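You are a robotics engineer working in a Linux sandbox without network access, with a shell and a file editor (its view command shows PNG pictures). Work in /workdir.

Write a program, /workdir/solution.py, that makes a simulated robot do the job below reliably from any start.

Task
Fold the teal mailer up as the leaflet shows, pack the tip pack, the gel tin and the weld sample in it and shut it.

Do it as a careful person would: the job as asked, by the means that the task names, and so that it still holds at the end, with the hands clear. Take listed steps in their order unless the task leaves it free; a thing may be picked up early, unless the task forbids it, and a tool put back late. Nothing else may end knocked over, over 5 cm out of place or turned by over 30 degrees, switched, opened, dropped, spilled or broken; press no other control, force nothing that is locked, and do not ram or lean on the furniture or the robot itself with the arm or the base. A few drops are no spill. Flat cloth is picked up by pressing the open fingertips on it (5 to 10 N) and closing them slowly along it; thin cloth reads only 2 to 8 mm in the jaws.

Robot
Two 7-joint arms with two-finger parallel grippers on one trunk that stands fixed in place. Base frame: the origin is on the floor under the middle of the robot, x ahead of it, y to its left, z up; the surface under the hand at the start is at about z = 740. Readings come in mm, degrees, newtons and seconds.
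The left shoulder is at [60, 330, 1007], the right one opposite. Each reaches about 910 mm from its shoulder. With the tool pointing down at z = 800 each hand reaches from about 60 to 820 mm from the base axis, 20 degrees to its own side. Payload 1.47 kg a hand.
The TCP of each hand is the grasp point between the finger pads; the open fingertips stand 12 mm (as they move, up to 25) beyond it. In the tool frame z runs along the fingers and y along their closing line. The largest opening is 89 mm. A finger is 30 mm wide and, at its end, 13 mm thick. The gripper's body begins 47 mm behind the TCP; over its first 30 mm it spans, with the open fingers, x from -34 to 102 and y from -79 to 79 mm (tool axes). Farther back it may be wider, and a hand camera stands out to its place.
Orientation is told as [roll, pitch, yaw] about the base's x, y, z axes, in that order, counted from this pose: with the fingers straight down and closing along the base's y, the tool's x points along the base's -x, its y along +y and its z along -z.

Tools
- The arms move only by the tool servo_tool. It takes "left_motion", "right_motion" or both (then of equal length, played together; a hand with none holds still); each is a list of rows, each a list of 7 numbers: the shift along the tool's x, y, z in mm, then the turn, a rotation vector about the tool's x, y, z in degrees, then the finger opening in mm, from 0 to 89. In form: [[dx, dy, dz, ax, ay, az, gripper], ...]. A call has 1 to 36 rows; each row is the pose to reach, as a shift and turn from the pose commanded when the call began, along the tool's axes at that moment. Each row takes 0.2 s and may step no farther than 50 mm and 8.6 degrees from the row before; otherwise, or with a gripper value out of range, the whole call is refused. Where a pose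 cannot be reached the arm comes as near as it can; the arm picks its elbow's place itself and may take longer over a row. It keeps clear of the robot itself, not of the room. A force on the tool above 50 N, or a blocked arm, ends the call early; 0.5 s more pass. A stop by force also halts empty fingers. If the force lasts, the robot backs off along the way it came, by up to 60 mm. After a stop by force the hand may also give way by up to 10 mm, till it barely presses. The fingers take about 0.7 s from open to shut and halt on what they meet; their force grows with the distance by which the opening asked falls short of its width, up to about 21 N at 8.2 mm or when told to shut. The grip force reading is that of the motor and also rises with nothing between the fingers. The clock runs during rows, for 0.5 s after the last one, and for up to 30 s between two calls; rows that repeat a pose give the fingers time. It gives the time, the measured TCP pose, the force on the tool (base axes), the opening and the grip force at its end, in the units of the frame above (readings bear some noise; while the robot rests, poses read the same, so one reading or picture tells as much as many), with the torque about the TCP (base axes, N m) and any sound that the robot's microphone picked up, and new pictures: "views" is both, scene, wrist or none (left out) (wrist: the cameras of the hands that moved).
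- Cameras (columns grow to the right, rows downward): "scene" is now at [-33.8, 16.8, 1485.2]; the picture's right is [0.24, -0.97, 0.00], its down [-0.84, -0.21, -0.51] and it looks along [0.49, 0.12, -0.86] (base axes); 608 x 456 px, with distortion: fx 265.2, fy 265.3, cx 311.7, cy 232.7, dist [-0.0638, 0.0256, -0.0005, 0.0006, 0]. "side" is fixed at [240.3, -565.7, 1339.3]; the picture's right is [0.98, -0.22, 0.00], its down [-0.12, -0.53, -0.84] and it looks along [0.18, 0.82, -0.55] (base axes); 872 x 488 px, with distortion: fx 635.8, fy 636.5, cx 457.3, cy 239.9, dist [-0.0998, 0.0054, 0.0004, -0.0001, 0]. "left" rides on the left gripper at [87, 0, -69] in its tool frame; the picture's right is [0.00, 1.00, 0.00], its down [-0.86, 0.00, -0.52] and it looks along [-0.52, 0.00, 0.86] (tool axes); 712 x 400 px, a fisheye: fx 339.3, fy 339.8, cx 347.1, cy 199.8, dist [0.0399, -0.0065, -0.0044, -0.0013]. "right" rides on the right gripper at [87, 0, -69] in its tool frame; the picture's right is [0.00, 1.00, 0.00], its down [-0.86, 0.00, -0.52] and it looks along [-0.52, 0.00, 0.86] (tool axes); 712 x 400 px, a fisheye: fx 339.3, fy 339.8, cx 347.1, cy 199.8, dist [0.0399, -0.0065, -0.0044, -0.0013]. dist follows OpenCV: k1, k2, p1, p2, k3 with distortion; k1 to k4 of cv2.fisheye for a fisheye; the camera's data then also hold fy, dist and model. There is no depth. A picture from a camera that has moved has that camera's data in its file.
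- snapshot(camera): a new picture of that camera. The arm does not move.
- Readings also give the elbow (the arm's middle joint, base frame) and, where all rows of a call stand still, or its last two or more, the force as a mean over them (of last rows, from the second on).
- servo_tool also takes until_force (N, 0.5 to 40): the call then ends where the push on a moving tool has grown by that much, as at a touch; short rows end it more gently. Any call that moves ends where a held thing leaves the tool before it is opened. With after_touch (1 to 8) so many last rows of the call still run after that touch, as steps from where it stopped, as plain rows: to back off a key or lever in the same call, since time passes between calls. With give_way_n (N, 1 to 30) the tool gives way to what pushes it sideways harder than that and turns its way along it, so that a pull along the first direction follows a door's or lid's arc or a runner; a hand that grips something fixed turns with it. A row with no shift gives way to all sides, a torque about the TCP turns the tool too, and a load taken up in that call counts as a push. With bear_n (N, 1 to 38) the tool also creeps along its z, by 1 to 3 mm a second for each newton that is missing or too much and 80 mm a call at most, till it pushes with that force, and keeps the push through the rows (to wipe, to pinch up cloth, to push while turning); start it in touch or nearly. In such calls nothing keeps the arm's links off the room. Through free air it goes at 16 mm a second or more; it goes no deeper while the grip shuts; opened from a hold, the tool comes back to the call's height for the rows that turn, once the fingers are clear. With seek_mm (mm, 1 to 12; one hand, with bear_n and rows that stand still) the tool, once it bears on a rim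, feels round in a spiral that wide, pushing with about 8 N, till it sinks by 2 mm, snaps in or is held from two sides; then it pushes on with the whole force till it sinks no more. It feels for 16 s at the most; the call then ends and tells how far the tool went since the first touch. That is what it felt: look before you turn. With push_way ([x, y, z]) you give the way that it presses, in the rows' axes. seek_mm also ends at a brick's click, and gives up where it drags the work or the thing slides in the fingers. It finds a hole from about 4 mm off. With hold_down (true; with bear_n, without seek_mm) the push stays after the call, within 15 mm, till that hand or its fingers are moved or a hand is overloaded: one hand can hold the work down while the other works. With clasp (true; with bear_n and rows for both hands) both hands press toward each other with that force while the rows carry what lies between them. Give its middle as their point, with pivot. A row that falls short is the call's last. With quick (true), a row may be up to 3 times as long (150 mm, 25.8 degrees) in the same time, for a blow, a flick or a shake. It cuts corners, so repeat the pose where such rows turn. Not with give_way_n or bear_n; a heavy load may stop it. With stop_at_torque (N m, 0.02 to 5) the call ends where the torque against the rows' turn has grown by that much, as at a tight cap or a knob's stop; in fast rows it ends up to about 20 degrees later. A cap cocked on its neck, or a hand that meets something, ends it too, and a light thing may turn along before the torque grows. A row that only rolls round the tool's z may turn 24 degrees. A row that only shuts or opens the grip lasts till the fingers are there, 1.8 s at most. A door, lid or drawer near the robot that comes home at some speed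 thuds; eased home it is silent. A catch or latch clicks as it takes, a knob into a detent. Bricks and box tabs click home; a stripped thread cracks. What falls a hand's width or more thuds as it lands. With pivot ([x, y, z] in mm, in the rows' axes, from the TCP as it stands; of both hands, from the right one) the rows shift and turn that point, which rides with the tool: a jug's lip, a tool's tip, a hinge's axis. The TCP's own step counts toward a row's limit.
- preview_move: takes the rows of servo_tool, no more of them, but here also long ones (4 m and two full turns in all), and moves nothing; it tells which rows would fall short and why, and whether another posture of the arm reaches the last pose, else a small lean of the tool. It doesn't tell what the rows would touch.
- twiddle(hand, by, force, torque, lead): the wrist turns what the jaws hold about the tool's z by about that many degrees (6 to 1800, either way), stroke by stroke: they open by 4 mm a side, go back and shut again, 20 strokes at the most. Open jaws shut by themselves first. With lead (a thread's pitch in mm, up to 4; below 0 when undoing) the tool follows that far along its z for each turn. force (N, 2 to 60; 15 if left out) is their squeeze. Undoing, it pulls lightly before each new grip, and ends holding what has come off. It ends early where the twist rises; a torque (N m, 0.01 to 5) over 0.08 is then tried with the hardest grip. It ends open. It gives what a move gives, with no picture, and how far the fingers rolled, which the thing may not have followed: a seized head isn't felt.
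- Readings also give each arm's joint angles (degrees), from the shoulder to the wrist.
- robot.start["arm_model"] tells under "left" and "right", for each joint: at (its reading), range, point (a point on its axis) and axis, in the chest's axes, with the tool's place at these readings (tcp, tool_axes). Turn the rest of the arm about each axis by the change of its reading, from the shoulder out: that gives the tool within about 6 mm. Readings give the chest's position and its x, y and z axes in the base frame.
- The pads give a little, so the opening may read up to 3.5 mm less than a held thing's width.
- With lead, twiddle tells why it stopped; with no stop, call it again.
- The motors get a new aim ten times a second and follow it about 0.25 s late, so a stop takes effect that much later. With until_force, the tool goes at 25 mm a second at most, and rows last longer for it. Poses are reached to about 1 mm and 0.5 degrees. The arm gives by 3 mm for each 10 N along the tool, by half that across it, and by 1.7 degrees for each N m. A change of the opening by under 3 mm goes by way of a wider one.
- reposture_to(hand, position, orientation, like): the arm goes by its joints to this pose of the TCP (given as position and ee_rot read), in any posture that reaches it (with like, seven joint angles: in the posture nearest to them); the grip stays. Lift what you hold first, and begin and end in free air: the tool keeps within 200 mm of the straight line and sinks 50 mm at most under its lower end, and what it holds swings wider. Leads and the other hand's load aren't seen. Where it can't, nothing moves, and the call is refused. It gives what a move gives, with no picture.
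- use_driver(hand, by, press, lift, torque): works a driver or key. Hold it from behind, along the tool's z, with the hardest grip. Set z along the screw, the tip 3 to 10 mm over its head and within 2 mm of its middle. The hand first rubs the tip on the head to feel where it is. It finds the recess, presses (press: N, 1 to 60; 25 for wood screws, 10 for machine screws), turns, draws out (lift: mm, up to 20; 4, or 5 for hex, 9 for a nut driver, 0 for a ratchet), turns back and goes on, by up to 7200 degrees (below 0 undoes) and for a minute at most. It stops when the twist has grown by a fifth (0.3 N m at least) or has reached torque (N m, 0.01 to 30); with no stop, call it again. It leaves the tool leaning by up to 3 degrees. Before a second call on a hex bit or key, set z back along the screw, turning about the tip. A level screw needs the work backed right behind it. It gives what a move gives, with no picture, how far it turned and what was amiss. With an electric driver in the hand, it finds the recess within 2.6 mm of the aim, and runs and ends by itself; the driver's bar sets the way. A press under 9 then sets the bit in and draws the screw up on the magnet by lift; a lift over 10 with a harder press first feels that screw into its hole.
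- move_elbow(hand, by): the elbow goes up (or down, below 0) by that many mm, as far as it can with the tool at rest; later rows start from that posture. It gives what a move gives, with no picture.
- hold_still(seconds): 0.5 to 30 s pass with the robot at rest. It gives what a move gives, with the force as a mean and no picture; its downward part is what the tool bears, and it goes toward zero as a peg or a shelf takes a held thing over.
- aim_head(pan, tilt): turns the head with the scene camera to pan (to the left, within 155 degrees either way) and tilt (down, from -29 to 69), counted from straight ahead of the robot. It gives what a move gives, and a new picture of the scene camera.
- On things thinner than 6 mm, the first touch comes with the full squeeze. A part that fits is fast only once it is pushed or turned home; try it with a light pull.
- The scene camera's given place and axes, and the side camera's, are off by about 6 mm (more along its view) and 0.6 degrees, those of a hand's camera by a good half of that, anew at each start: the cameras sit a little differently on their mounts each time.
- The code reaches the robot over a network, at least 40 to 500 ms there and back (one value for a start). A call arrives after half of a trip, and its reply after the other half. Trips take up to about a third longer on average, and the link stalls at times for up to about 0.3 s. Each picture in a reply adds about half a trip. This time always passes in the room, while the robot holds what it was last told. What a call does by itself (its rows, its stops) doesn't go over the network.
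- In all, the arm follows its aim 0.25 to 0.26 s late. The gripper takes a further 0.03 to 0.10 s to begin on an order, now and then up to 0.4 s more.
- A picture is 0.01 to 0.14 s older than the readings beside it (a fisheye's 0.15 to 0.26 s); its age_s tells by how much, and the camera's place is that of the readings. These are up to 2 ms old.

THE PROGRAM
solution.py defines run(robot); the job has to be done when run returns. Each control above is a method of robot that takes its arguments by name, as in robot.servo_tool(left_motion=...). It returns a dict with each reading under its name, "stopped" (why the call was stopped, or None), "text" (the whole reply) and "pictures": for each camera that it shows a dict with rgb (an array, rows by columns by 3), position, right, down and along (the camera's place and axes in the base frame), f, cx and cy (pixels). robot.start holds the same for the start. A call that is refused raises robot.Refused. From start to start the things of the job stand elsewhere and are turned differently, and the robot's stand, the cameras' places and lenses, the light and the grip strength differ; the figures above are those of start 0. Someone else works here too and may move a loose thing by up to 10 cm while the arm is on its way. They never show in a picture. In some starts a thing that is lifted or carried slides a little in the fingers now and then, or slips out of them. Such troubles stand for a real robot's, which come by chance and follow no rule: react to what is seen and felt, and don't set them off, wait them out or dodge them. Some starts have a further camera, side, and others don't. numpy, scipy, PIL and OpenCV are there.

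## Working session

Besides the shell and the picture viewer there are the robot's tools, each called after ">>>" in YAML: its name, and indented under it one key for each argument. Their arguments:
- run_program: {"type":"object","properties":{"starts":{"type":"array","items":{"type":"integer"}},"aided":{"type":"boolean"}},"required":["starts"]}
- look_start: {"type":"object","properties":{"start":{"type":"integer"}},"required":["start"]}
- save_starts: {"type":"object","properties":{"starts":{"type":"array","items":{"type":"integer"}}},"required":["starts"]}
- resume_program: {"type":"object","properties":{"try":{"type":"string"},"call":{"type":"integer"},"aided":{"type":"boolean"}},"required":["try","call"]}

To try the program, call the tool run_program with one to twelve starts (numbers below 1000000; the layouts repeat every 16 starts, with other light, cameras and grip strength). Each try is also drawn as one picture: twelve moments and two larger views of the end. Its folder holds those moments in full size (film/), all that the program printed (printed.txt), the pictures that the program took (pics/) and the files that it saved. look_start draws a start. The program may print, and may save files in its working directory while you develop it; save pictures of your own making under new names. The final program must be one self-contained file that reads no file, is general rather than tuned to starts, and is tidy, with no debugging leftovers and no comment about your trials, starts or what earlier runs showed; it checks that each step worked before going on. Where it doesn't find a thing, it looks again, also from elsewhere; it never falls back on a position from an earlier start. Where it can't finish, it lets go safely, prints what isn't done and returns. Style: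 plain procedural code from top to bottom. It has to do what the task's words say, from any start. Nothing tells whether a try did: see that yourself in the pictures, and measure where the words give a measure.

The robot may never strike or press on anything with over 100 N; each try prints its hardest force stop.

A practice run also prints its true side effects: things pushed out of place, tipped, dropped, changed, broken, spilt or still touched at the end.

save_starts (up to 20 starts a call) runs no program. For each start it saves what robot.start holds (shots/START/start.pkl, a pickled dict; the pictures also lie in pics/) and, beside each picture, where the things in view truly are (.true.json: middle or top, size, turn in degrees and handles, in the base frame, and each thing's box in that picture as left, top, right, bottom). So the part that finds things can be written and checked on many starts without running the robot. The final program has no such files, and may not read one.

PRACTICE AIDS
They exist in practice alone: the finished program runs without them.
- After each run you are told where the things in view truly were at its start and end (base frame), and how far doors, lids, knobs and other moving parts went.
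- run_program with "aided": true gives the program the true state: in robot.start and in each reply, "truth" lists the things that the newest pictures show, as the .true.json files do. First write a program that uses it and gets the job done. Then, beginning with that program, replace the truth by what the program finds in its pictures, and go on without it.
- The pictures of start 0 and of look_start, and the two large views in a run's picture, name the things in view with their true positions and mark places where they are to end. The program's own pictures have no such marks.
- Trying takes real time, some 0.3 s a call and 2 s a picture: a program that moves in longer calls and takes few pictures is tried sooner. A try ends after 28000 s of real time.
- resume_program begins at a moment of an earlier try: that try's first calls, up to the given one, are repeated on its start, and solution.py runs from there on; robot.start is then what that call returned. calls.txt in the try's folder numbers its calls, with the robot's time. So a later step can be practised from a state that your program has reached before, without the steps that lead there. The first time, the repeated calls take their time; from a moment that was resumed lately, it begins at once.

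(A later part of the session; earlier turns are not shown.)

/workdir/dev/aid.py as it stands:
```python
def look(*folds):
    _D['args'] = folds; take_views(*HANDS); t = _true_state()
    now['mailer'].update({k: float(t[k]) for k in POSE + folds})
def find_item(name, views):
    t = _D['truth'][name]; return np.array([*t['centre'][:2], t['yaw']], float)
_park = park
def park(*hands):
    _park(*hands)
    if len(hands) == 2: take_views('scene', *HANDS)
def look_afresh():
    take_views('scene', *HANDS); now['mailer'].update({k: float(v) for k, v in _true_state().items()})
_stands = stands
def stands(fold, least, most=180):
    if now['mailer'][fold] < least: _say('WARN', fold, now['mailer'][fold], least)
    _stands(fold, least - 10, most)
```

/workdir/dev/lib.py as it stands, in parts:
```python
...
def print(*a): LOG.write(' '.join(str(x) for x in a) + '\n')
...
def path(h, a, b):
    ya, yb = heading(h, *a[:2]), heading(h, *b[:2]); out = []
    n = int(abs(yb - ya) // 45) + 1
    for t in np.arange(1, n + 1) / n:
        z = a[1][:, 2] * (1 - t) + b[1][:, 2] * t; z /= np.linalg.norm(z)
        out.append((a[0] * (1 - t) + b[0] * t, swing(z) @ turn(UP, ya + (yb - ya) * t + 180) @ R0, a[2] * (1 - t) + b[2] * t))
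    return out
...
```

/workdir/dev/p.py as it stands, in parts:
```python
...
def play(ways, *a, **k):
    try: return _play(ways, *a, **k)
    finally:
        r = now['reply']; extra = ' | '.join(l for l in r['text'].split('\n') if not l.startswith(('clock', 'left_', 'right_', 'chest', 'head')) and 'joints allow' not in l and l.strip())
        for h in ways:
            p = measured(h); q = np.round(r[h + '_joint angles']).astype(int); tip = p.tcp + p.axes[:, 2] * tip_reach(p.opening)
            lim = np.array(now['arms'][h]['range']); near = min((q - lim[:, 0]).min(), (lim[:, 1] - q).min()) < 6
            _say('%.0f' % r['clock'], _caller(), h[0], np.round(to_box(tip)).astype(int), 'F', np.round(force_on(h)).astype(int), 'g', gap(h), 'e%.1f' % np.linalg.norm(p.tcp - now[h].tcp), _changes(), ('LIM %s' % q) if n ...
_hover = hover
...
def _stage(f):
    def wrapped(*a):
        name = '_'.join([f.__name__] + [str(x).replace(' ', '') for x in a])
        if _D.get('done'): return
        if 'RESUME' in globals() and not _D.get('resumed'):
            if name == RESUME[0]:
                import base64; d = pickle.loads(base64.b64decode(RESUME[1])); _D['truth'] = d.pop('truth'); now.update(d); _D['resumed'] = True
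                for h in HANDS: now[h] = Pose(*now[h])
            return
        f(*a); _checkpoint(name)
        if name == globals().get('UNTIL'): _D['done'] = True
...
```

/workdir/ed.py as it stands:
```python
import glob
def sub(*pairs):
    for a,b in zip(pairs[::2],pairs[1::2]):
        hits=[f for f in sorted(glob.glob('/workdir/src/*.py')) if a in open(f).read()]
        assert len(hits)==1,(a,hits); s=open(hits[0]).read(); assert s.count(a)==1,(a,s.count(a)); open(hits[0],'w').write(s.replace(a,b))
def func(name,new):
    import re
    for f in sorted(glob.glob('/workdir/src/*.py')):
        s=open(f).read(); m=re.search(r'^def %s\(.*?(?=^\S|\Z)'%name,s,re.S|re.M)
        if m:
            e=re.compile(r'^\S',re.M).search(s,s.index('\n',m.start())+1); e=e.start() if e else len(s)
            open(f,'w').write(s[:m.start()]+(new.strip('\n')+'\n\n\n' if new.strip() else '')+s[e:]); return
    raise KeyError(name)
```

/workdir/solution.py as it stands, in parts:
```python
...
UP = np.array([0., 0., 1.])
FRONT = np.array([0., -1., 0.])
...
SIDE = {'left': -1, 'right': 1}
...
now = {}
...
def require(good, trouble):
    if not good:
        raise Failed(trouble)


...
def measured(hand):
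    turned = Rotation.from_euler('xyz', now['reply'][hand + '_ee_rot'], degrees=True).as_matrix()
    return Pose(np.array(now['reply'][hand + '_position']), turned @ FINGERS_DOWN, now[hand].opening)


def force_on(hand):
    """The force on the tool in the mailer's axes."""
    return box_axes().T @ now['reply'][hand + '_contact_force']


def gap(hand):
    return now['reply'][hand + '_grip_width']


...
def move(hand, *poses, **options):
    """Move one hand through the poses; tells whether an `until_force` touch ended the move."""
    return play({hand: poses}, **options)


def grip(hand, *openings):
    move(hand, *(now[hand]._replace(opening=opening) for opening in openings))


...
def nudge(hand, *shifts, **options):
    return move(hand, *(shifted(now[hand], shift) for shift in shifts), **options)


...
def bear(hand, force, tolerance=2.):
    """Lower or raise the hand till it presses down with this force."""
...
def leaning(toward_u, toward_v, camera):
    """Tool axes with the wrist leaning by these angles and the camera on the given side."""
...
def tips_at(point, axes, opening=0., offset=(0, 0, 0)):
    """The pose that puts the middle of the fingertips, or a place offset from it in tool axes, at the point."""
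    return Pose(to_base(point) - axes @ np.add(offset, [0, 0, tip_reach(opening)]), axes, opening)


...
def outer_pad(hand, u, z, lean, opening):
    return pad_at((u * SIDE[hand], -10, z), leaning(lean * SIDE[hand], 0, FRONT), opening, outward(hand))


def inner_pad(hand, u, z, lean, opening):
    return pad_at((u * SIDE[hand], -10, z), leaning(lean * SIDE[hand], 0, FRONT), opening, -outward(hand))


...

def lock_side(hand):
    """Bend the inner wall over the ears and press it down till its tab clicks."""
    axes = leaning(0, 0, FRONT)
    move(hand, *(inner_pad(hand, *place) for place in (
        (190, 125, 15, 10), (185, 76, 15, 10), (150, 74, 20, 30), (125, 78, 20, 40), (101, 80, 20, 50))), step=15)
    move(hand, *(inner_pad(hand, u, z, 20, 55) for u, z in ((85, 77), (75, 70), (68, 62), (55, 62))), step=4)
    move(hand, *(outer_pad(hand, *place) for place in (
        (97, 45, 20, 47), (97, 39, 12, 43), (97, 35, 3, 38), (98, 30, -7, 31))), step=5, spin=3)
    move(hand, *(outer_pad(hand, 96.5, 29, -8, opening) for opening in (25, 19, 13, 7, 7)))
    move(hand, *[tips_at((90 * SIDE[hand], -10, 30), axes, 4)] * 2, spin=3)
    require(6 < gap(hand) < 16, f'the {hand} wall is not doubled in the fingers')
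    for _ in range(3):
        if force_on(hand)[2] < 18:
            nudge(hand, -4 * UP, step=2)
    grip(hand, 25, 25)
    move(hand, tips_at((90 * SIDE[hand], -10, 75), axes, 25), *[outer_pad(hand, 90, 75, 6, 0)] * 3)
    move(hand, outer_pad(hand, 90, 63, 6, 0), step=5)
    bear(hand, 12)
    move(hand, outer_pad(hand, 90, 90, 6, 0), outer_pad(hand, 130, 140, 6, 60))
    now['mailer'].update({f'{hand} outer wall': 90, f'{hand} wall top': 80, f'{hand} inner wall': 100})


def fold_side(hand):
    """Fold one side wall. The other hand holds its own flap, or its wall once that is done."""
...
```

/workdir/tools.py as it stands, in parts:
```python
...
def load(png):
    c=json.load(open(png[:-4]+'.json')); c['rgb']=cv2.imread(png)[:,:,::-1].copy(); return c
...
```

```bash
cd /workdir; ls -d runs/03[5-9]* runs/04*; for r in 041 043; do d=$(ls -d runs/${r}_*); echo $d; grep -A22 "^.*upright" $d/log.txt | head -40 | sed -e "s/'//g; s/right /R /g; s/left /L /g; s/ wall//g; s/front/fr/g; s/back/bk/g; s/: /:/g; s/  */ /g" | cut -c1-200; done
```

```text
runs/035_start0
runs/036_start0
runs/037_start0
runs/038_start0
runs/039_start0
runs/040_start0
runs/041_start0
runs/042_start0
runs/043_start0
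runs/044_start0
runs/045_start0
runs/046_start0
runs/047_start0
runs/048_start0
runs/049_start0
runs/041_start0
upR l [-123 -10 72] F [ 0.1 0.3 -0.8] g 50.2 oth [ 2 -2 21] {L outer:89, L fr ear:89, L bk ear:89} 
break l [-110 -11 69] F [-0.6 -0.7 1.8] g 55.0 oth [ 2 -2 21] {L top:23, L inner:15, L outer:90} 
break l [-101 -11 61] F [-1.2 -1. 2.7] g 56.0 oth [ 2 -3 20] {L top:42, L inner:21} [[362.0, 246.0, 741.0], -90.0, 0] 
break l [-94 -10 55] F [-0.6 0.6 3.2] g 56.4 oth [ 2 -2 21] {L top:60} 
over l [-81 -11 54] F [-1.8 0.4 1.9] g 56.4 oth [ 1 -2 21] {L top:68, L inner:18} 
down l [-83 -10 35] F [-0.4 -0.5 3. ] g 24.4 oth [ 2 0 20] {L top:84, L inner:64} [-20 -16 23 164 12 31 172] 
shut l [-88 -11 39] F [ 1.5 1.8 -0.5] g 13.5 oth [ 2 -2 21] {L top:76, L inner:96, L outer:89} [[362.0, 247.0, 743.0], -89.0, 1] [-21 -16 22 164 12 32 171] 

tug l [-89 -11 36] F [-0.3 0.1 2.1] g 13.1 oth [ 2 -2 21] [[362.0, 247.0, 742.0], -89.0, 0] [-21 -16 22 164 12 31 171] 

tug l [-89 -10 35] F [-0.1 -1.1 5.6] g 13.1 oth [ 1 -1 21] {L top:74} [[362.0, 247.0, 741.0], -89.0, 0] [-21 -16 22 164 12 31 171] 

tug l [-89 -10 35] F [ 0.3 -5.5 16.4] g 13.1 oth [ 1 -2 21] {L inner:97} [-21 -16 23 164 12 31 171] 

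tug l [-89 -10 34] F [-0.4 -6.2 17.6] g 13.6 oth [ 1 -1 20] [-21 -15 23 164 12 30 171] 

tug l [-90 -8 29] F [-4.3 -2.7 10.8] g 9.6 oth [ 2 -1 22] {L top:70, L inner:110, L outer:90} [-22 -14 23 164 11 29 171] 

tug l [-91 -8 27] F [-2.5 -3.6 13.6] g 9.6 oth [ 2 -1 22] {L top:73, L inner:107} [-22 -13 23 164 11 28 171] 

side {R top:1, R fr ear:86, R bk ear:83, L top:74, L inner:105, L outer:90, L fr ear:89} [[362.0, 247.0, 742.0], -89.0, 0]
== checkpoint over_l 431.3
runs/043_start0
upR l [-124 -10 72] F [-0.9 0.9 -0.6] g 49.0 oth [ 2 -1 19] {L top:14, L outer:88, L fr ear:89, L bk ear:89} [[361.0, 246.0, 742.0], -89.0, 0] 
break l [-110 -12 69] F [-1.7 0.4 0.8] g 54.9 oth [ 2 -2 19] {L top:24, L inner:13, L outer:90, L fr ear:90} 
break l [-100 -11 62] F [-2.5 -0.4 2.9] g 55.8 oth [ 1 -2 18] {L top:42, L inner:19} [[361.0, 246.0, 741.0], -89.0, 0] 
break l [-94 -10 55] F [-2. -0.4 3.9] g 56.0 oth [ 1 -2 19] {L top:62} 
over l [-81 -11 54] F [-1.1 -0.7 1.9] g 56.0 oth [ 1 -1 18] {L top:69, L inner:16} 
down l [-83 -11 29] F [0.9 1.3 1.6] g 31.5 oth [ 1 -2 18] {L top:88, L inner:63, L outer:88} [[361.0, 246.0, 742.0], -89.0, 0] [-40 -18 49 164 15 30 175] 
pinch l [-92 -10 30] F [ 8.2 -0.7 4.8] g 12.6 oth [ 1 -1 18] {L top:71, L inner:109, L outer:90} [-46 -21 55 164 20 31 170] 
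shut l [-90 -10 31] F [-2.8 0.2 0.4] g 9.6 oth [ 1 -2 19] {L top:66, L inner:114} 
tug l [-90 -10 30] F [-3.3 -0.9 7.5] g 9.6 oth [-1 -2 18] [[361.0, 246.0, 741.0], -89.0, 0] 
tug l [-90 -10 28] F [-2.5 -2.6 14.8] g 9.6 oth [ 1 -1 18] {L top:74, L inner:107} 
tug l [-90 -9 24] F [-1.5 -1.2 14.4] g 9.6 oth [ 0 -1 18] {L top:75, L inner:105} 
off l [-89 -11 76] F [-0.2 0.2 -0.5] g 0.0 oth [ 1 -1 19] {L inner:104} [[361.0, 246.0, 742.0], -89.0, 0] 
top l [-89 -10 61] F [-0.3 -2.1 8.5] g 0.0 oth [ 0 -2 18] {L top:81, L inner:98} [[361.0, 246.0, 741.0], -89.0, 0] heard:click
side {R top:1, R fr ear:86, R bk ear:83, L top:81, L inner:98, L outer:90, L fr ear:89} [[361.0, 246.0, 742.0], -89.0, 0]
== checkpoint over_l 440.2
hold l [-90 -31 34] F [-2.2 -1.7 3.7] g 9.6 oth [ 0 -1 18] {L inner:100} 
 !! R err 228.6 1.0 stopped in row 3 (R hand):the held thing L the tool;
posture R 0.0 [ -48 24 109 113 -21 71 -114]
held {L fr ear:89, L top:81, L inner:100, L outer:90, L bk ear:89, fr:83, bk:85, lid:2} [[363.0, 245.0, 742.0], -89.0, 0]
table R tip [224.3 -10.1 0.9] F [1.3 1.8 3.5] q [ -6 33 55 130 -44 33 -101] sw26 
in R tip [217.3 -10.1 1. ] F [ 3. -1.3 6.6] q [ -5 34 54 128 -44 34 -100] sw26 
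in R tip [216. -9.8 0.7] F [4.5 0.1 6.9] q [ -5 34 54 128 -44 35 -100] sw27 
lifted r [187 -10 36] F [ 5.8 -0.4 1.5] g 41.7 oth [-5 -1 1] {R inner:12, R top:12, R outer:3} [[362.0, 247.0, 741.0], -89.0, 0] 
--
upR r [125 -11 71] F [-0.2 0.4 -0.1] g 49.7 oth [ 0 -1 0] {R top:16, R outer:86, R fr ear:89} [[363.0, 246.0, 741.0], -89.0, 0] 
break r [112 -9 68] F [ 2. -0.7 0.6] g 54.4 oth [-2 1 0] {R top:27, R inner:11, R outer:90, R fr ear:90} [[363.0, 246.0, 742.0], -89.0, 0] 
break r [100 -10 62] F [ 1.7 -0.1 2.4] g 55.3 oth [-2 -2 2] {R top:42, R inner:18} [[363.0, 246.0, 741.0], -89.0, 0] 
break r [94 -9 55] F [ 2.3 -0.3 3.5] g 55.7 oth [-2 0 2] {R top:63} 
over r [81 -8 53] F [ 2. -0. 1.2] g 55.7 oth [-2 0 2] {R top:70, R inner:15} 
down r [85 -9 30] F [-1.8 0. 1.9] g 30.8 oth [2 0 1] {R top:88, R inner:64} [[363.0, 245.0, 742.0], -89.0, 0] 
pinch r [ 93 -10 30] F [-4.9 1. 0.3] g 12.5 oth [5 1 1] {R top:70, R inner:110} [[362.0, 243.0, 742.0], -89.0, 0] 
shut r [ 91 -10 30] F [-3.1 0.7 0.2] g 9.1 oth [ 3 -1 0] {R top:65, R inner:115} [[362.0, 244.0, 742.0], -89.0, 0] 
tug r [ 90 -10 29] F [ 0.8 -0.3 5.6] g 9.1 oth [0 0 0] [[362.0, 245.0, 741.0], -89.0, 0] 
tug r [ 90 -10 28] F [ 3.4 -2.4 11.4] g 9.1 oth [-1 1 -1] {R top:69, R inner:111} 
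tug r [90 -9 26] F [ 3.1 -1.1 13.4] g 9.6 oth [ 0 0 -1] {R top:74, R inner:106} [[362.0, 245.0, 742.0], -89.0, 0] 
off r [89 -9 76] F [ 0.5 0.6 -0.7] g 0.0 oth [0 0 0] {R inner:105} 
top r [88 -9 61] F [ 0.2 -1.5 9.5] g 0.0 oth [-2 -1 -1] {R top:83, R inner:97} [[363.0, 246.0, 742.0], -89.0, 0] heard:click
side {L fr ear:89, L top:79, L inner:102, L outer:90, L bk ear:89, R top:83, fr:83, R inner:97, R outer:90} [[363.0, 245.0, 742.0], -89.0, 0]
== checkpoint over_r 539.5
```

```bash
cd /workdir; cat runs/062_start48/*.json 2>/dev/null | head -5; python3 - <<'E'
import json
d=json.load(open('/workdir/shots/0/pics/000_scene.true.json')) if __import__('os').path.exists('/workdir/shots/0/pics/000_scene.true.json') else None
import glob
print(glob.glob('/workdir/shots/0/*')+glob.glob('/workdir/shots/0/pics/*'))
for t in (d if isinstance(d,list) else d.get('things',d)):
    if 'mailer' in str(t) and ('left' in t['name'] or t['name']=='teal mailer'): print(t)
E
```

```text
['/workdir/shots/0/start.pkl', '/workdir/shots/0/pics', '/workdir/shots/0/pics/000_scene.png', '/workdir/shots/0/pics/000_left.json', '/workdir/shots/0/pics/000_left.png', '/workdir/shots/0/pics/000_side.true.json', '/workdir/shots/0/pics/000_scene.json', '/workdir/shots/0/pics/000_scene.true.json', '/workdir/shots/0/pics/000_right.true.json', '/workdir/shots/0/pics/000_right.png', '/workdir/shots/0/pics/000_left.true.json', '/workdir/shots/0/pics/000_side.json', '/workdir/shots/0/pics/000_right.json', '/workdir/shots/0/pics/000_side.png']
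{'name': 'teal mailer', 'centre': [403.0, 233.0, 741.0], 'size': [186.0, 103.0, 3.0], 'yaw': -86.0, 'tilt': 0, 'foot_top_z': [740.0, 743.0], 'box': [251, 210, 313, 244]}
{'name': 'teal mailer left back ear', 'centre': [474.0, 351.0, 741.0], 'handles': [[469.0, 368.0, 741.0]], 'moves': 'turns', 'axis': [1.0, 0.07, 0.0], 'pivot': [477.0, 329.0, 741.0], 'now': 0.0, 'shut_open': [90.0, 0.0], 'box': [248, 197, 265, 209]}
{'name': 'teal mailer left outer wall', 'centre': [394.0, 356.0, 741.0], 'moves': 'turns', 'axis': [1.0, 0.07, 0.0], 'pivot': [396.0, 327.0, 741.0], 'now': -0.0, 'shut_open': [90.0, 0.0], 'box': [234, 207, 259, 235]}
{'name': 'teal mailer left wall top', 'centre': [392.0, 388.0, 741.0], 'moves': 'turns', 'axis': [1.0, 0.07, 0.0], 'pivot': [392.0, 384.0, 741.0], 'now': -0.0, 'shut_open': [90.0, 0.0], 'box': [232, 208, 243, 232]}
```

```bash
cd /workdir; cat > rs <<'E'
#!/usr/bin/env python3
# rs RUN STAGE [starts] : append the checkpoints of that run to solution.py and tell the calls to resume from
import sys,glob,pickle,base64,os
out=[]
for run in sys.argv[1].split(','):
  for d in sorted(glob.glob('/workdir/runs/%03d_*'%int(run))):
    f=f'{d}/cp_{sys.argv[2]}.pkl'
    if not os.path.exists(f) or (sys.argv[3:] and d.split('start')[-1] not in sys.argv[3:]): continue
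    raw=open(f,'rb').read(); t=pickle.loads(raw)['clock']
    c=[(abs(float(l.split()[1])-t),int(l.split()[0])) for l in open(d+'/calls.txt') if 'hold_still' in l]
    out.append((t,base64.b64encode(raw).decode())); print('try',d.split('/')[-1],'call',min(c)[1],'t',t,'dt %.1f'%min(c)[0])
open('/workdir/solution.py','a').write('\nRESUME = (%r, %r)\n'%(sys.argv[2],out))
E
python3 - <<'E'
s=open('/workdir/dev/p.py').read()
s=s.replace("base64.b64decode(RESUME[1])","base64.b64decode(min(RESUME[1], key=lambda c: abs(c[0] - now['robot'].start['clock']))[1])")
s=s.replace("'g', gap(h), 'e","'g', gap(h), *(['gf%.0f' % r[h + '_grip_force']] if r[h + '_grip_force'] > 2 else []), 'e")
open('/workdir/dev/p.py','w').write(s)
from ed import *
func('lock_side','''
def lock_side(hand):
    """Bend the inner wall over the ears, stroke it down into its slot and press on the top till its tab clicks."""
    axes = leaning(0, 0, FRONT)
    move(hand, *(inner_pad(hand, *place) for place in (
        (190, 125, 15, 10), (185, 76, 15, 10), (150, 74, 20, 30), (125, 78, 20, 40), (101, 80, 20, 50))), step=15)
    move(hand, *(inner_pad(hand, u, z, 20, 55) for u, z in ((85, 77), (75, 70), (68, 62), (55, 62))), step=4)
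    move(hand, *(outer_pad(hand, *place) for place in (
        (97, 45, 20, 47), (97, 39, 12, 43), (98, 35, 3, 38), (100, 30, -7, 31))), step=5, spin=3)
    move(hand, *(outer_pad(hand, 98, 29, -8, opening) for opening in (25, 19, 13, 7, 7)))
    move(hand, *[tips_at((90 * SIDE[hand], -10, 30), axes, 4)] * 2, spin=3)
    require(6 < gap(hand) < 16, f'the {hand} wall is not doubled in the fingers')
    height, clicks = measured(hand).tcp[2], now['clicks']
    for _ in range(8):
        if now['clicks'] == clicks and force_on(hand)[2] < 30 and measured(hand).tcp[2] > height - 12:
            nudge(hand, -3 * UP, step=2)
    grip(hand, 25, 25)
    move(hand, tips_at((90 * SIDE[hand], -10, 75), axes, 25), *[outer_pad(hand, 90, 75, 6, 0)] * 3)
    move(hand, outer_pad(hand, 90, 63, 6, 0), step=5)
    bear(hand, 12)
    move(hand, outer_pad(hand, 90, 90, 6, 0), outer_pad(hand, 130, 140, 6, 60))
    now['mailer'].update({f'{hand} outer wall': 90, f'{hand} wall top': 80, f'{hand} inner wall': 100})
''')
E
./mk p.py aid.py; echo "UNTIL='fold_side_right'" >> solution.py; ./rs 62 square_walls 48 49 52 55
```

```text
try 062_start48 call 377 t 627.7 dt 0.0
try 062_start49 call 460 t 768.7 dt 0.0
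try 062_start52 call 395 t 597.7 dt 0.0
try 062_start55 call 532 t 918.5 dt 0.0
```

>>> resume_program:
  try: "062_start48"
  call: 377
  aided: true

```text
start 48: the program ran to its end; ended at 865 s after 164 calls; force stops 0; side effects: sample box left inner is still touched; picture: runs/063_start48/film.png
truly, at the start (base frame, mm): teal mailer middle [403.0, 234.0, 741.0], turned -86.0 degrees; tip pack middle [325.0, -50.0, 748.0], turned 165.0 degrees; teal mailer inside top [407.0, 234.0, 743.0], turned -86.0 degrees; gel tin middle [529.0, 3.0, 749.0], turned -124.0 degrees; weld sample middle [588.0, -79.0, 749.0], turned 147.0 degrees; teal mailer front wall middle [323.0, 228.0, 741.0], turned to 0.0 degrees (shut 90.0, open 0.0); teal mailer back wall middle [483.0, 239.0, 741.0], turned to -0.0 degrees (shut 90.0, open 0.0); teal mailer left outer wall middle [394.0, 356.0, 741.0], turned to -0.0 degrees (shut 90.0, open 0.0); teal mailer left front ear middle [316.0, 340.0, 741.0], turned to -0.0 degrees (shut 90.0, open 0.0); teal mailer right outer wall middle [412.0, 111.0, 741.0], turned to -0.0 degrees (shut 90.0, open 0.0); teal mailer left back ear middle [473.0, 351.0, 741.0], turned to 0.0 degrees (shut 90.0, open 0.0); teal mailer right front ear middle [332.0, 116.0, 741.0], turned to -0.0 degrees (shut 90.0, open 0.0); teal mailer right back ear middle [490.0, 127.0, 741.0], turned to 0.0 degrees (shut 90.0, open 0.0); teal mailer left wall top middle [392.0, 388.0, 741.0], turned to -0.0 degrees (shut 90.0, open 0.0); teal mailer right wall top middle [414.0, 79.0, 741.0], turned to -0.0 degrees (shut 90.0, open 0.0); teal mailer lid middle [562.0, 245.0, 741.0], turned to -0.0 degrees (shut 90.0, open 0.0)
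truly, at the end (base frame, mm): teal mailer middle [381.0, 227.0, 742.0], turned -112.0 degrees; tip pack middle [325.0, -50.0, 748.0], turned 165.0 degrees; teal mailer inside top [385.0, 225.0, 743.0], turned -112.0 degrees; gel tin middle [529.0, 3.0, 749.0], turned -124.0 degrees; weld sample middle [588.0, -79.0, 749.0], turned 147.0 degrees; teal mailer left inner wall middle [407.0, 292.0, 831.0], turned to 10.8 degrees (shut 90.0, open 0.0); teal mailer left wall top middle [411.0, 303.0, 802.0], turned to 3.4 degrees (shut 90.0, open 0.0); teal mailer right wall top middle [324.0, 83.0, 742.0], turned to 0.1 degrees (shut 90.0, open 0.0); teal mailer right inner wall middle [312.0, 53.0, 742.0], turned to 0.3 degrees (shut 90.0, open 0.0); teal mailer right outer wall middle [336.0, 113.0, 742.0], turned to 0.0 degrees (shut 90.0, open 0.0); teal mailer left outer wall middle [413.0, 309.0, 770.0], turned to 99.8 degrees (shut 90.0, open 0.0); teal mailer right back ear middle [413.0, 93.0, 743.0], turned to 0.1 degrees (shut 90.0, open 0.0); teal mailer right front ear middle [266.0, 151.0, 742.0], turned to 0.3 degrees (shut 90.0, open 0.0); teal mailer left front ear middle [349.0, 360.0, 742.0], turned to 0.0 degrees (shut 90.0, open 0.0); teal mailer left back ear middle [496.0, 302.0, 743.0], turned to 0.1 degrees (shut 90.0, open 0.0); teal mailer front wall middle [306.0, 256.0, 742.0], turned to 0.0 degrees (shut 90.0, open 0.0)
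truly, parts that move: teal mailer front wall turns from 90 (shut) to 0 (open) degrees: 0 at the start, -0.5 to 0.1 on the way, 0 at the end; teal mailer back wall turns from 90 (shut) to 0 (open) degrees: -0 at the start, -0 to 4.4 on the way, 3 at the end; teal mailer left outer wall turns from 90 (shut) to 0 (open) degrees: -0 at the start, -0.1 to 139 on the way, 99.8 at the end; teal mailer left front ear turns from 90 (shut) to 0 (open) degrees: -0 at the start, -0 to 0.1 on the way, 0 at the end; teal mailer right outer wall turns from 90 (shut) to 0 (open) degrees: -0 at the start, -0.1 to 0.2 on the way, 0 at the end; teal mailer left back ear turns from 90 (shut) to 0 (open) degrees: 0 at the start, 0 to 0.1 on the way, 0.1 at the end; teal mailer right front ear turns from 90 (shut) to 0 (open) degrees: -0 at the start, -0 to 0.3 on the way, 0.3 at the end; teal mailer right back ear turns from 90 (shut) to 0 (open) degrees: 0 at the start, 0 to 0.2 on the way, 0.1 at the end
fold_side: the left wall is not doubled in the fingers
fold_side: the tab of the left wall did not click
fold_side: the left wall is not doubled in the fingers
Not done: the left wall is not doubled in the fingers.
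```

```bash
cd /workdir; ls runs/063_start48 | head -30; head -5 runs/063_start48/calls.txt; tail -3 runs/063_start48/calls.txt; sed -n 1,12p runs/062_start48/calls.txt; grep "checkpoint" runs/062_start48/log.txt; ./lg2 63 48 | head -12
```

```text
calls.txt
film
film.png
log.txt
pics
printed.txt
solution.py
v0635_park-achieve.pkl
v0649_look-fold_side.pkl
v0659_look-fold_side.pkl
v0700_look-fold_side.pkl
v0734_park-achieve.pkl
v0737_look_afresh-achieve.pkl
v0739_park-achieve.pkl
v0753_look-fold_side.pkl
v0763_look-fold_side.pkl
v0798_look-fold_side.pkl
v0815_park-achieve.pkl
v0817_look_afresh-achieve.pkl
v0820_park-achieve.pkl
v0834_look-fold_side.pkl
v0844_look-fold_side.pkl
1 1.1 s servo_tool
2 6.6 s reposture_to
3 7.8 s servo_tool
4 8.8 s servo_tool
5 15.1 s reposture_to
539 861.6 s servo_tool
540 863.7 s servo_tool
541 865.2 s servo_tool
1 1.1 s servo_tool
2 6.6 s reposture_to
3 7.8 s servo_tool
4 8.9 s servo_tool
5 15.2 s reposture_to
6 16.5 s servo_tool
7 17.6 s hold_still
8 17.8 s snapshot
9 18.1 s snapshot
10 18.4 s snapshot
11 19.7 s hold_still
12 19.9 s snapshot
== checkpoint survey 103.9 real 158 err [-0.2  0.7  0.3] {}
== checkpoint place_blank 165.1 real 304 err [0. 0. 0.] {}
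== checkpoint raise_front 249.3 real 468 err [0. 0. 0.] {}
== checkpoint fold_front 318.7 real 570 err [0. 0. 0.] {'left front ear': 18, 'right front ear': 18}
== checkpoint fold_back 393.6 real 674 err [0. 0. 0.] {'left front ear': 18, 'left back ear': 7, 'right front ear': 18, 'right back ear': 7}
== checkpoint fold_ears_right 478.6 real 789 err [0. 0. 0.] {'left front ear': 18, 'left back ear': 7}
== checkpoint fold_ears_left 566.5 real 899 err [0. 0. 0.] {}
== checkpoint square_walls 627.7 real 973 err [0. 0. 0.] {}
 posture L [17 -27 -30 120 -13 83 82]
 posture R [-115 28 146 120 -15 84 126]
 posture R [-28 19 85 130 -11 32 148]
 posture L [1 -9 -16 136 3 56 142]
651 press_on<fold_side r [134 -6 78] F [0 1 0] g 49.9 e2.0 
654 press_on<fold_side r [132 -7 12] F [-1 0 0] g 49.9 e2.0 base:0 
656 press_on<fold_side r [132 -7 8] F [4 -1 10] g 50.3 e4.3 
657 bear<press_on r [131 -7 8] F [5 -1 15] g 51.2 gf4 e7.3 
658 bear<press_on r [131 -6 7] F [7 -1 25] g 52.1 gf7 e10.7 
661 catch_edge<raise_side l [-203 -9 52] F [0 0 0] g 39.4 e0.6 
664 catch_edge<raise_side l [-203 -9 6] F [-1 2 0] g 39.4 e1.2 
668 catch_edge<raise_side l [-203 -10 3] F [1 -1 4] g 40.3 e1.4 
```

View /workdir/runs/063_start48/film.png

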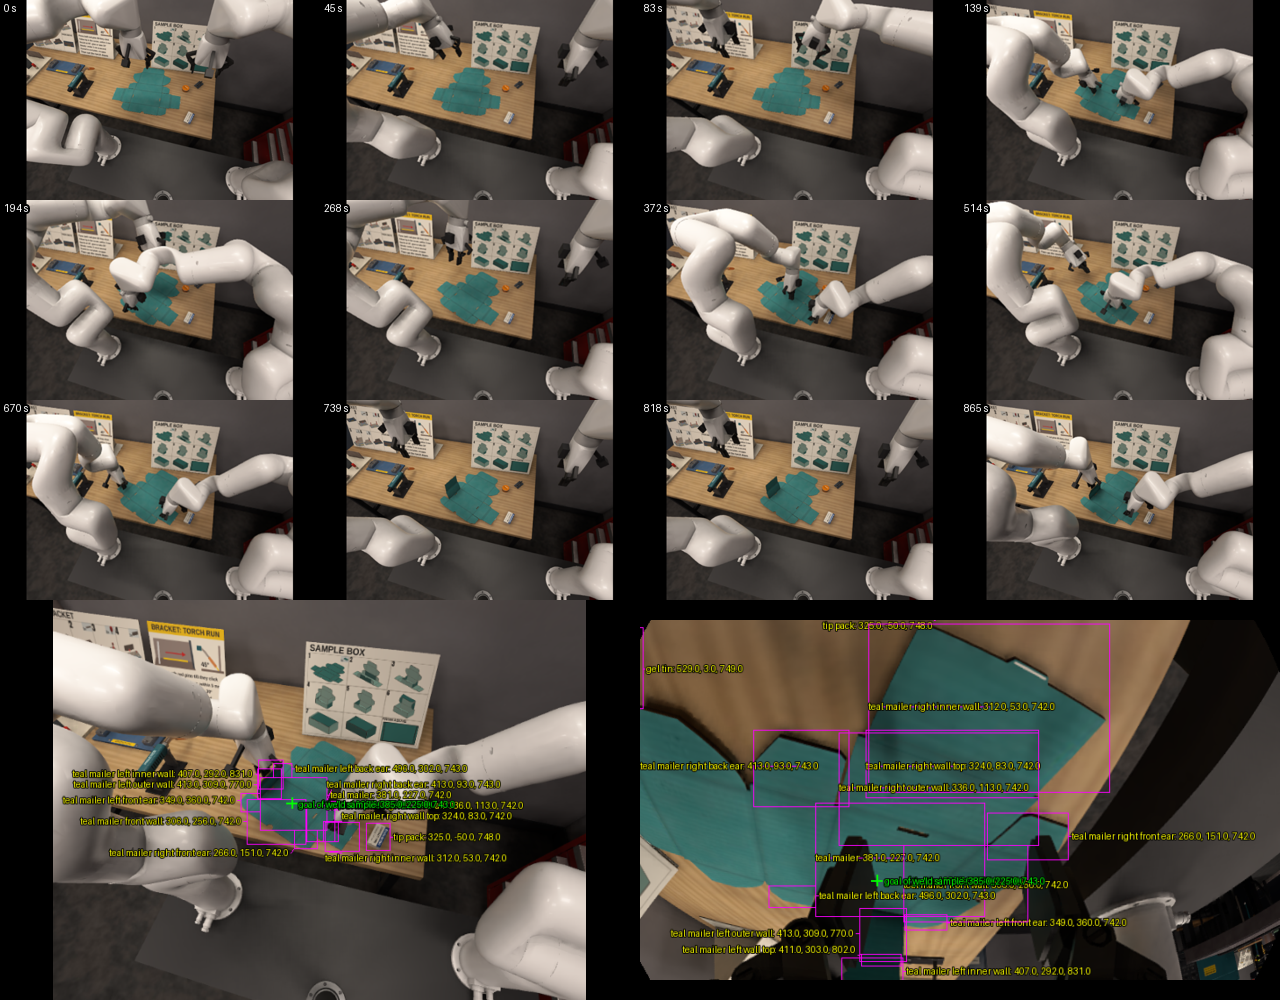

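```bash
cd /workdir; for s in 49 50; do ./lg2 62 $s | grep -B4 "PRINT.*under the holding" | head -8; done; ./lg2 62 54 "checkpoint place_blank" "checkpoint raise_front" | grep -v "posture\|travel\|hover" | head -60
```

```text
 posture R [-16 23 74 124 -14 36 144]
 posture L [-1 -9 -17 136 3 56 143]
796 press_on<fold_side r [127 0 88] F [3 2 19] g 53.4 e12.1 bk:86 
797 press_on<fold_side r [125 3 89] F [2 0 7] g 51.8 e0.0 y:253 stopped in row 3 (R hand): changed by as much as was asked
PRINT fold_side:something is under the holding hand
 posture R [-21 22 79 127 -15 34 149]
 posture L [-2 -9 -15 136 3 56 141]
688 press_on<fold_side r [127 -3 87] F [4 1 19] g 53.6 e10.8 y:251 
689 press_on<fold_side r [125 1 86] F [-1 0 -1] g 65.2 e0.0 bk:82 stopped in row 3 (R hand): changed by as much as was asked
PRINT fold_side:something is under the holding hand
== checkpoint place_blank 147.1 real 270 err [0. 0. 0.] {}
178 press_on<raise_fr l [46 78 78] F [0 0 0] g 0.2 e2.6 
181 press_on<raise_fr l [46 80 14] F [1 0 1] g 0.2 e1.3 
182 press_on<raise_fr l [46 80 8] F [-2 -3 8] g 0.2 e2.9 
183 bear<press_on l [46 80 7] F [0 -4 16] g 0.2 e5.3 
184 bear<press_on l [46 80 7] F [-1 -7 17] g 0.2 e6.9 
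185 catch_edge<raise_fr r [46 -94 53] F [0 0 1] g 50.0 e1.7 
187 catch_edge<raise_fr r [46 -93 7] F [0 0 0] g 50.0 e1.0 
191 catch_edge<raise_fr r [45 -93 3] F [1 0 3] g 50.0 e0.9 
192 catch_edge<raise_fr r [46 -85 3] F [0 1 0] g 50.0 e1.3 
193 catch_edge<raise_fr r [46 -84 4] F [0 -2 0] g 50.5 e2.0 y:236 
194 catch_edge<raise_fr r [46 -83 3] F [0 -4 0] g 51.0 e3.0 
195 catch_edge<raise_fr r [45 -78 6] F [-1 0 4] g 49.9 e3.2 
196 catch_edge<raise_fr r [44 -77 5] F [1 -2 4] g 50.7 e3.0 
196 catch_edge<raise_fr r [44 -76 6] F [-1 -3 4] g 50.7 e3.6 
197 catch_edge<raise_fr r [44 -73 6] F [0 -3 3] g 50.7 e3.5 
198 catch_edge<raise_fr r [44 -72 6] F [1 -2 3] g 50.7 e3.7 
204 raise_fr r [45 -17 116] F [1 0 0] g 50.1 e1.2 
205 raise_fr r [46 -47 125] F [-1 0 0] g 50.1 e1.6 
207 raise_fr r [45 -74 20] F [0 1 1] g 89.1 e2.0 
211 raise_fr r [45 4 106] F [0 -1 0] g 89.1 e0.7 
214 raise_fr r [45 -16 83] F [0 0 1] g 0.1 e0.6 
PRINT raise_fr:the fr is not in the fingers
216 let_go l [46 82 9] F [1 1 1] g 11.9 e3.2 
218 let_go l [16 93 50] F [1 0 -1] g 11.9 e7.4 y:238 
219 let_go r [45 -16 82] F [0 -1 0] g 11.9 e0.1 
220 let_go r [45 -14 143] F [0 0 0] g 11.9 e2.5 
256 press_on<raise_fr l [48 81 80] F [-1 0 0] g 0.0 e3.1 
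259 press_on<raise_fr l [46 79 14] F [-1 0 0] g 0.0 e1.3 
260 press_on<raise_fr l [46 79 8] F [0 -3 9] g 0.0 e2.9 x:385 
261 bear<press_on l [46 79 7] F [-2 -6 15] g 0.0 e5.1 
262 bear<press_on l [46 79 7] F [-1 -7 20] g 0.0 e7.0 
264 catch_edge<raise_fr r [44 -92 54] F [0 -1 0] g 49.9 e1.7 
267 catch_edge<raise_fr r [45 -93 7] F [0 0 0] g 49.9 e0.6 
270 catch_edge<raise_fr r [45 -92 4] F [1 1 2] g 49.9 e2.1 
272 catch_edge<raise_fr r [44 -85 3] F [0 -1 2] g 50.5 e2.2 
272 catch_edge<raise_fr r [44 -83 3] F [-1 -2 2] g 50.9 e2.6 
273 catch_edge<raise_fr r [44 -83 3] F [1 -5 3] g 50.9 e3.6 
274 catch_edge<raise_fr r [44 -82 3] F [0 -5 3] g 51.0 e4.7 
275 catch_edge<raise_fr r [44 -81 3] F [1 -6 4] g 51.6 e5.3 
276 catch_edge<raise_fr r [45 -80 3] F [0 -7 2] g 51.6 e6.3 x:387, y:236 
277 catch_edge<raise_fr r [45 -79 3] F [0 -8 3] g 52.2 e7.0 
282 raise_fr r [45 -27 119] F [2 -9 6] g 52.4 e8.6 base:43, fr:8, bk:43, x:390 
283 raise_fr r [47 -46 125] F [0 1 0] g 50.0 e2.9 base:10, fr:0, bk:10, x:388 
285 raise_fr r [47 -75 19] F [1 0 0] g 88.6 e2.4 
288 raise_fr r [44 2 108] F [1 -3 2] g 88.6 e3.5 base:50, fr:6, bk:50, R outer:2 
291 raise_fr r [46 -13 82] F [-1 3 1] g 7.3 e2.6 fr:35, bk:48 
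PRINT raise_fr:the fr is not in the fingers
293 let_go l [47 85 10] F [1 -2 3] g 12.1 e3.3 base:47, fr:38, bk:43, lid:4 
294 let_go l [17 93 49] F [-1 0 1] g 12.1 e9.4 fr:41, y:237 
296 let_go r [45 -15 83] F [0 0 0] g 16.8 e0.1 base:42, fr:28, bk:36, x:401, y:233 
298 let_go r [45 -16 143] F [-1 0 0] g 16.4 e0.7 base:19, fr:18, bk:19, lid:0, R outer:0, x:431, y:225, yaw:-102 
334 press_on<raise_fr l [45 79 77] F [-1 0 0] g 0.1 e1.8 
337 press_on<raise_fr l [44 79 14] F [0 1 0] g 0.1 e1.4 
338 press_on<raise_fr l [44 80 8] F [0 -1 7] g 0.1 e2.9 
339 bear<press_on l [44 80 7] F [-2 -4 14] g 0.1 e5.8 
340 bear<press_on l [44 80 6] F [-3 -7 21] g 0.1 e8.4 
341 raise_fr r [45 -74 18] F [-1 0 0] g 88.8 e0.6 base:10, bk:10, R outer:1 
345 raise_fr r [44 3 107] F [0 -1 0] g 88.8 e1.9 base:45, fr:24, bk:45 
347 raise_fr r [44 -16 82] F [-2 2 0] g 3.4 e1.2 base:48, fr:41, bk:48 
```

```bash
cd /workdir; cat dev/s2.py; cat fake.py
```

```text
ITEMS = (('tip pack', 40, 3, -44), ('gel tin', 47, 3, 43), ('weld sample', 4, 7, -2))
def upright(heading_deg): return turn(UP, heading_deg + 180) @ R0
def pack_one(name, width, z, u):
    h = 'right'; t = S['truth'][name]; c = np.array([*t['centre'][:2], 740. + z]); print(t)
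    w = c[:2] - SHOULDER[h]; az = np.degrees(np.arctan2(w[1], w[0]))
    hd = az + 90 if name == 'gel tin' else az - 20 + (t['yaw'] - az + 20) % 180
    R = upright(hd); g = width + 24; P = lambda dz, g: (c + UP * (tipoff(width) + dz), R, g)
    gate = lambda g: at((250, -10, 110), leaning((0, 0), FRONT), g)
    travel(h, gate(g)); travel(h, P(110, g)); snap(h); move(right=[P(30, g)]); move(right=P(0, g), step=12)
    move(right=[P(0, width), P(0, 0)] + [P(0, 0)] * 3); log('grasp', h); print(G(h))
    move(right=P(90, 0), step=25); log('lifted', h)
    lean = -np.sign(u) * 12 * (abs(u) > 20); R = leaning((lean, -4), FRONT)
    Q = lambda dz, g: (at((u, 0, 2.7 + z + dz), R, width)[0], R, g)
    travel(h, gate(0)); travel(h, Q(85, 0)); snap(h); frame()
    move(right=Q(20, 0), step=15); log('in', h)
    move(right=Q(2 + abs(lean) * .4, 0), step=5); log('down', h)
    move(right=[(None, None, width + 7)] * 4); log('open', h)
    move(right=(S[h][0] - R[:, 2] * 95, None, None), step=20); log('out', h); snap(h); print(S['truth'][name])
def pack(robot):
    let_go('left'); move(left=[shift('left', (-60, 0, 100)), shift('left', (-200, 0, 130))])
    for c in ('scene', 'side', 'right'): snap(c)
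    frame(); lift('right', 40)
    for name, width, z, u in ITEMS: pack_one(name, width, z, u)
def hold_wall(h, lean=-12):
    s = side_of(h); R = leaning((8 * 0, lean), FRONT); P = lambda z, g: at((89.7 * s, -28, z), R, g)
    travel(h, at((200 * s, -40, 130), R, 30)); move(**{h: [P(90, 30)]}); move(**{h: [P(36, 30)]}, step=15); move(**{h: [P(36, 15), P(36, 0), P(36, 0), P(36, 0)]}); bear(h, 5); log('hold', h)
def leave_wall(h):
    s = side_of(h); move(**{h: [(None, None, 15), (None, None, 30), (None, None, 30), (S[h][0] + UP * 45, None, 30), (S[h][0] + S['M'] @ [110 * s, -20, 90], None, 30)]})
def wing(h):
    s = side_of(h); R = leaning((45 * s, 0), (s, 0, 0)); v0 = 58.5; z = 108; g = 58
    P = lambda u, v, g: at((s * u, v, z), R, g, pad(R, g, FRONT) + [-15, 0, 0])
    hover(h, P(175, 80, g), 10, over=200); move(**{h: P(124, 78, g)}); log('behind', h)
    def arc(th):
        a = np.radians(th); r = np.interp(th, [0, 60, 100, 130], [42, 42, 40, 40]); t = np.interp(th, [0, 45, 89, 91], [13, 7, 7, 0])
        return P(82 + r * np.cos(a) + 1.4 * np.sin(a), v0 - r * np.sin(a) + 1.4 * np.cos(a) + t, g)
    for a in (0, 30, 60, 90):
        move(**{h: [arc(th) for th in np.arange(a + 10, a + 31, 10.)]}); log('wing', h)
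    move(**{h: [P(54, 28, 45), P(52, 36, 28), P(52, 44, 16)] + [P(52, 46, 14)] * 2}); log('pinched', h)
    note(S['robot'].hold_still(seconds=3)); snap(h); log('held', h)
    move(**{h: [P(52, 36, 30), P(56, 24, 50), P(70, 14, 62), P(95, 14, 62), P(170, 14, 62)]}, step=20); log('free', h); angles('wing', (h,)); frame()
def wing_r(robot):
    move(right=at((250, -10, 130), leaning((0, 0), FRONT), 58)); hold_wall('left'); wing('right'); leave_wall('left')
def wing_l(robot):
    hover('right', at((220, -40, 150), leaning((0, -12), FRONT), 30), 25, over=200); hold_wall('right'); wing('left'); leave_wall('right')
LH = np.array([0, 53.5, 59.3])
def ridge(phi): return polar(LH, FRONT, phi, 99.6)
def on_tuck(u, phi, th, d, out=0.): return polar(polar(ridge(phi), FRONT, phi - th, d), FRONT, phi - th + 90, out) + [u, 0, 0]
def crease(robot):
    stop_behind()
    h = 'right'; u = 42; R1 = leaning((45, 0), (-1, 0, 0)); d = 29
    def P(th, back, g, phi=89):
        X = turn(S['M'][:, 0], 90 - phi + th); p, R, g = at(on_tuck(u, phi, th, d), X @ R1, g); return p - R[:, 2] * back, R, g
    hover(h, P(0, 80, 40), 25); snap(h); log('above', h); move(right=P(0, 0, 40), step=15); move(right=[P(0, 0, 15)] + [P(0, 0, 0)] * 3); log('grasp', h)
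    for a in (0, 30, 60):
        move(right=[P(th, 0, 0) for th in np.arange(a + 5, a + 31, 5.)]); log('bent', h)
    note(robot.hold_still(seconds=3))
    move(right=[P(th, 0, 0) for th in (80, 70, 60, 52)] + [P(52, 0, 15), P(52, 0, 30), P(52, 0, 30), P(52, 80, 30)]); log('free', h); angles('creased', (h,)); frame()
def stop_pose(v, up=0):
    R = leaning((-20, 35), (0, 1, 0)); c = np.array([-15, 0, 30. + up])
    c[1] = v - min((S['M'].T @ R @ [x, y, 0])[1] for x in (-15, 15) for y in (-48, 48)); return at(c, R, 89)
def stop_behind(h='left'):
    p = stop_pose(95, 60); hover(h, (p[0] + S['M'] @ [-120, 0, 0], p[1], 89), 10, over=200); move(left=[p, stop_pose(70)]); move(left=stop_pose(55), step=8); log('stop', h)
def roof(phi, th, lam, u=15, out=1.4):
    d = np.interp(phi, [15, 60, 80], [21, 27, 31])
    f = on_tuck(u, phi, th, d, out); y = polar((0, 0, 0), -FRONT, lam, 1); n = polar((0, 0, 0), FRONT, phi + 90, 1)
    g = ((LH - f) @ n + 1.4) / (y @ n)
    if phi - th > lam - 5: g = (ridge(phi) - f) @ y + 5
    return at(f + y * g / 2, rolled(lam), g, (-15, 0, 0))
def rolled(lam): return turn(S['M'][:, 0], lam) @ leaning((15, 0), (-1, 0, 0))
ROOF = ((89, 55, -5), (86, 70, -5), (83, 82, -8), (80, 92, -10), (74, 100, -10), (66, 105, -7), (57, 108, -2), (46, 109, 5), (35, 109, 11), (25, 108, 16), (15, 106, 21))
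def tuck(robot):
    h = 'right'; p = roof(89, 50, -5, out=10)
    lift(h, 50); travel(h, (p[0] + UP * 60, *p[1:])); move(right=p, step=15); log('over', h)
    for a, b in ((0, 3), (3, 5), (5, 7), (7, 9), (9, 11)):
        move(right=[roof(*x) for x in ROOF[a:b]], step=8); log('tuck', h)
    snap(h); snap('side')
    if S['truth']['teal mailer tuck flap']['now'] < 85: raise Abort()
def shut(robot):
    h = 'right'
    def P(phi, a, lam, g):
        R = rolled(lam); return at(polar(polar(LH, FRONT, phi, 99.6 - a), FRONT, phi + 90, 1.4) + [15, 0, 0], R, g, pad(R, g, -FRONT) + [-15, 0, 0])
    move(right=[P(14, 32, 15, 38), P(13, 32, 7, 48), P(12, 31, 0, 58), P(11, 30, 0, 70)], step=4); log('eased', h)
    for phi in (6, 2):
        move(right=P(phi, 25, 0, 70), step=4); log('press', h)
    snap(h); bear(h, 8); log('pressed', h); note(robot.hold_still(seconds=3)); move(right=shift(h, (0, 0, 60)), step=10); log('off', h)
    watch(robot, 'w', 2, 10); angles('shut', (h, 'side'))
import pickle,glob,sys,lay,collections
exec(''.join(open(f).read() for f in sorted(glob.glob('/workdir/src/*.py'))))
np.set_printoptions(precision=0,suppress=True,linewidth=200)
def jac(h,q):
    st=now['robot'].start; m=now['arms'][h]; R=np.eye(3); o=np.array(st['chest position']); A=[];P=[]
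    for a,p,r,x in zip(m['axis'],m['point'],m['at'],q):
        P.append(o+R@p); A.append(R@a); R=R@turn(a,x-r); o=P[-1]-R@p
    t=o+R@m['tcp']; A=np.array(A); return t,R@np.transpose(m['tool_axes']),np.vstack([np.cross(A,t-np.array(P)).T*np.pi/180,A.T]),np.array(P)
def spheres(h,q,g):
    p,R,_,P=jac(h,q); out=[]
    def seg(a,b,r,n=6): out.extend((*(a+(b-a)*t),r) for t in np.linspace(0,1,n))
    seg(P[0]-[0,0,250],P[0],65); seg(P[0],P[2],62); seg(P[2],P[3],62,2); seg(P[3],P[4],58,8); seg(P[4],P[6],50,3); seg(P[6]-R[:,2]*110,P[6],45,4)
    T=lambda *a:p+R@np.array(a,float)
    seg(T(0,-30,-75),T(0,30,-75),36,3); seg(T(0,-15,-115),T(0,15,-115),38,2); seg(T(-42,0,-85),T(-42,0,-105),20,2); seg(T(30,0,-110),T(87,0,-72),14,4); seg(T(87,0,-72),T(87,0,-72),20,1)
    for s in (-1,1): seg(T(0,s*(g/2+30),-40),T(0,s*(g/2+5),8),15,4)
    return np.array(out)
def who():
    f=sys._getframe(2); n=[]
    while f.f_code.co_name!='achieve' and f.f_code.co_name!='<module>':
        if f.f_code.co_name not in('move','play','nudge','grip','travel','servo_tool','reposture_to','both'): n.append('%s:%d'%(f.f_code.co_name,f.f_lineno))
        f=f.f_back
    return '<'.join(n[-2:])
class Robot:
    class Refused(Exception): pass
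    def __init__(s,k):
        s.start=pickle.load(open(f'shots/{k}/start.pkl','rb')); s.r=dict(s.start); s.q={h:np.array(s.start[h+'_joint angles']) for h in HANDS}; s.g=dict(left=89,right=89); s.t=0; s.cmd={}; s.bad={}
    def solve(s,h,p,R):
        q=s.q[h]; lo,hi=np.transpose(now['arms'][h]['range'])
        for i in range(6):
            t,A,J,P=jac(h,q); e=np.r_[p-t,Rotation.from_matrix(R@A.T).as_rotvec(degrees=True)]
            if np.linalg.norm(e)<.3: break
            Wt=np.array([1,1,1,3,3,3.]); J=J*Wt[:,None]; w=np.clip(np.minimum(q-lo,hi-q)/12,.02,1)
            q=np.clip(q+np.clip(w*(J.T@np.linalg.solve((J*w)@J.T+.01*np.eye(6),e*Wt)),-20,20),lo,hi)
        s.q[h]=q; m=min((q-lo).min(),(hi-q).min())
        if np.linalg.norm(e)>3 : s.flag('REACH',h,-np.linalg.norm(e),q)
        elif m<3: s.flag('lim',h,m,q)
    def flag(s,k,h,v,x):
        w=who(); key=(w.split('<')[-1].split(':')[0],k,h); x=(w,x)
        if key not in s.bad or v<s.bad[key][0]: s.bad[key]=(round(v),x)
    def reply(s,stopped=None):
        for h in HANDS:
            p,R=s.cmd.get(h) or jac(h,s.q[h])[:2]
            s.r.update({h+'_position':p,h+'_ee_rot':Rotation.from_matrix(R@FINGERS_DOWN).as_euler('xyz',degrees=True),h+'_grip_width':s.g[h],h+'_contact_force':np.array([0,0,0.]),h+'_joint angles':s.q[h]})
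        return dict(s.r,stopped=stopped,text='',clock=s.t)
    def servo_tool(s,**k):
        base={h:s.cmd.get(h) or jac(h,s.q[h])[:2] for h in HANDS}; hs=[h for h in HANDS if h+'_motion' in k]; n=len(k[hs[0]+'_motion']); assert n<=36
        for i in range(n):
            for h in hs:
                r=k[h+'_motion'][i]; assert np.isfinite(r).all(); p,R=base[h]; s.cmd[h]=(p+R@r[:3],R@Rotation.from_rotvec(r[3:6],degrees=True).as_matrix()); s.g[h]=r[6]; s.solve(h,*s.cmd[h])
            if i%3==0 or i==n-1:
                a,b=(spheres(h,s.q[h],s.g[h]) for h in HANDS); D=np.linalg.norm(a[:,None,:3]-b[None,:,:3],axis=2)-a[:,None,3]-b[None,:,3]
                if D.min()<8: s.flag('ARMS','',D.min(),tuple(int(x) for x in np.unravel_index(D.argmin(),D.shape)))
                if 'torch' in now:
                    m=(a[:,2]-a[:,3]<860)&(abs(a[:,0]-400)<110+a[:,3])&(np.arange(len(a))>6); 
                    if m.any() and (a[m,1]+a[m,3]).max()-now['mailer']['y']>296: s.flag('far left','',now['mailer']['y']-(a[m,1]+a[m,3]).max(),'')
        s.t+=n*.2+.7; return s.reply()
    def reposture_to(s,hand,position,orientation,like):
        s.q[hand]=np.array(like); s.cmd[hand]=(np.array(position),Rotation.from_euler('xyz',orientation,degrees=True).as_matrix()@FINGERS_DOWN); s.solve(hand,*s.cmd[hand]); s.t+=3; return s.reply()
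    def hold_still(s,seconds): s.t+=seconds; return s.reply()
def require(a,b): pass
def look(*a): pass
def bear(*a): pass
def take_views(*a): return []
def survey(): now['mailer']=dict.fromkeys(PANELS,0.)|dict(x=X,y=Y,yaw=bearing([X,Y,0]-shoulder('left'))-92); now['torch']=1; park(*HANDS)
def place_blank(): pass
def find_item(n,v): t=lay.truth(K)[n]; return np.array([*t['centre'][:2],t['yaw']])
_c=catch_edge
def catch_edge(hand,edge,away,axes,opening,force): move(hand,pad_at(edge+8*away+50*UP,axes,opening,away),pad_at(edge+8*away,axes,opening,away),pad_at(edge,axes,opening,away)); return edge
for a in sys.argv[1:]:
    K,X,Y=map(int,a.split(',')); r=Robot(K); now.clear(); run(r); print(a,'t',round(r.t))
    for k,v in r.bad.items(): print('  ',*k[1:],v[0],*v[1])
```

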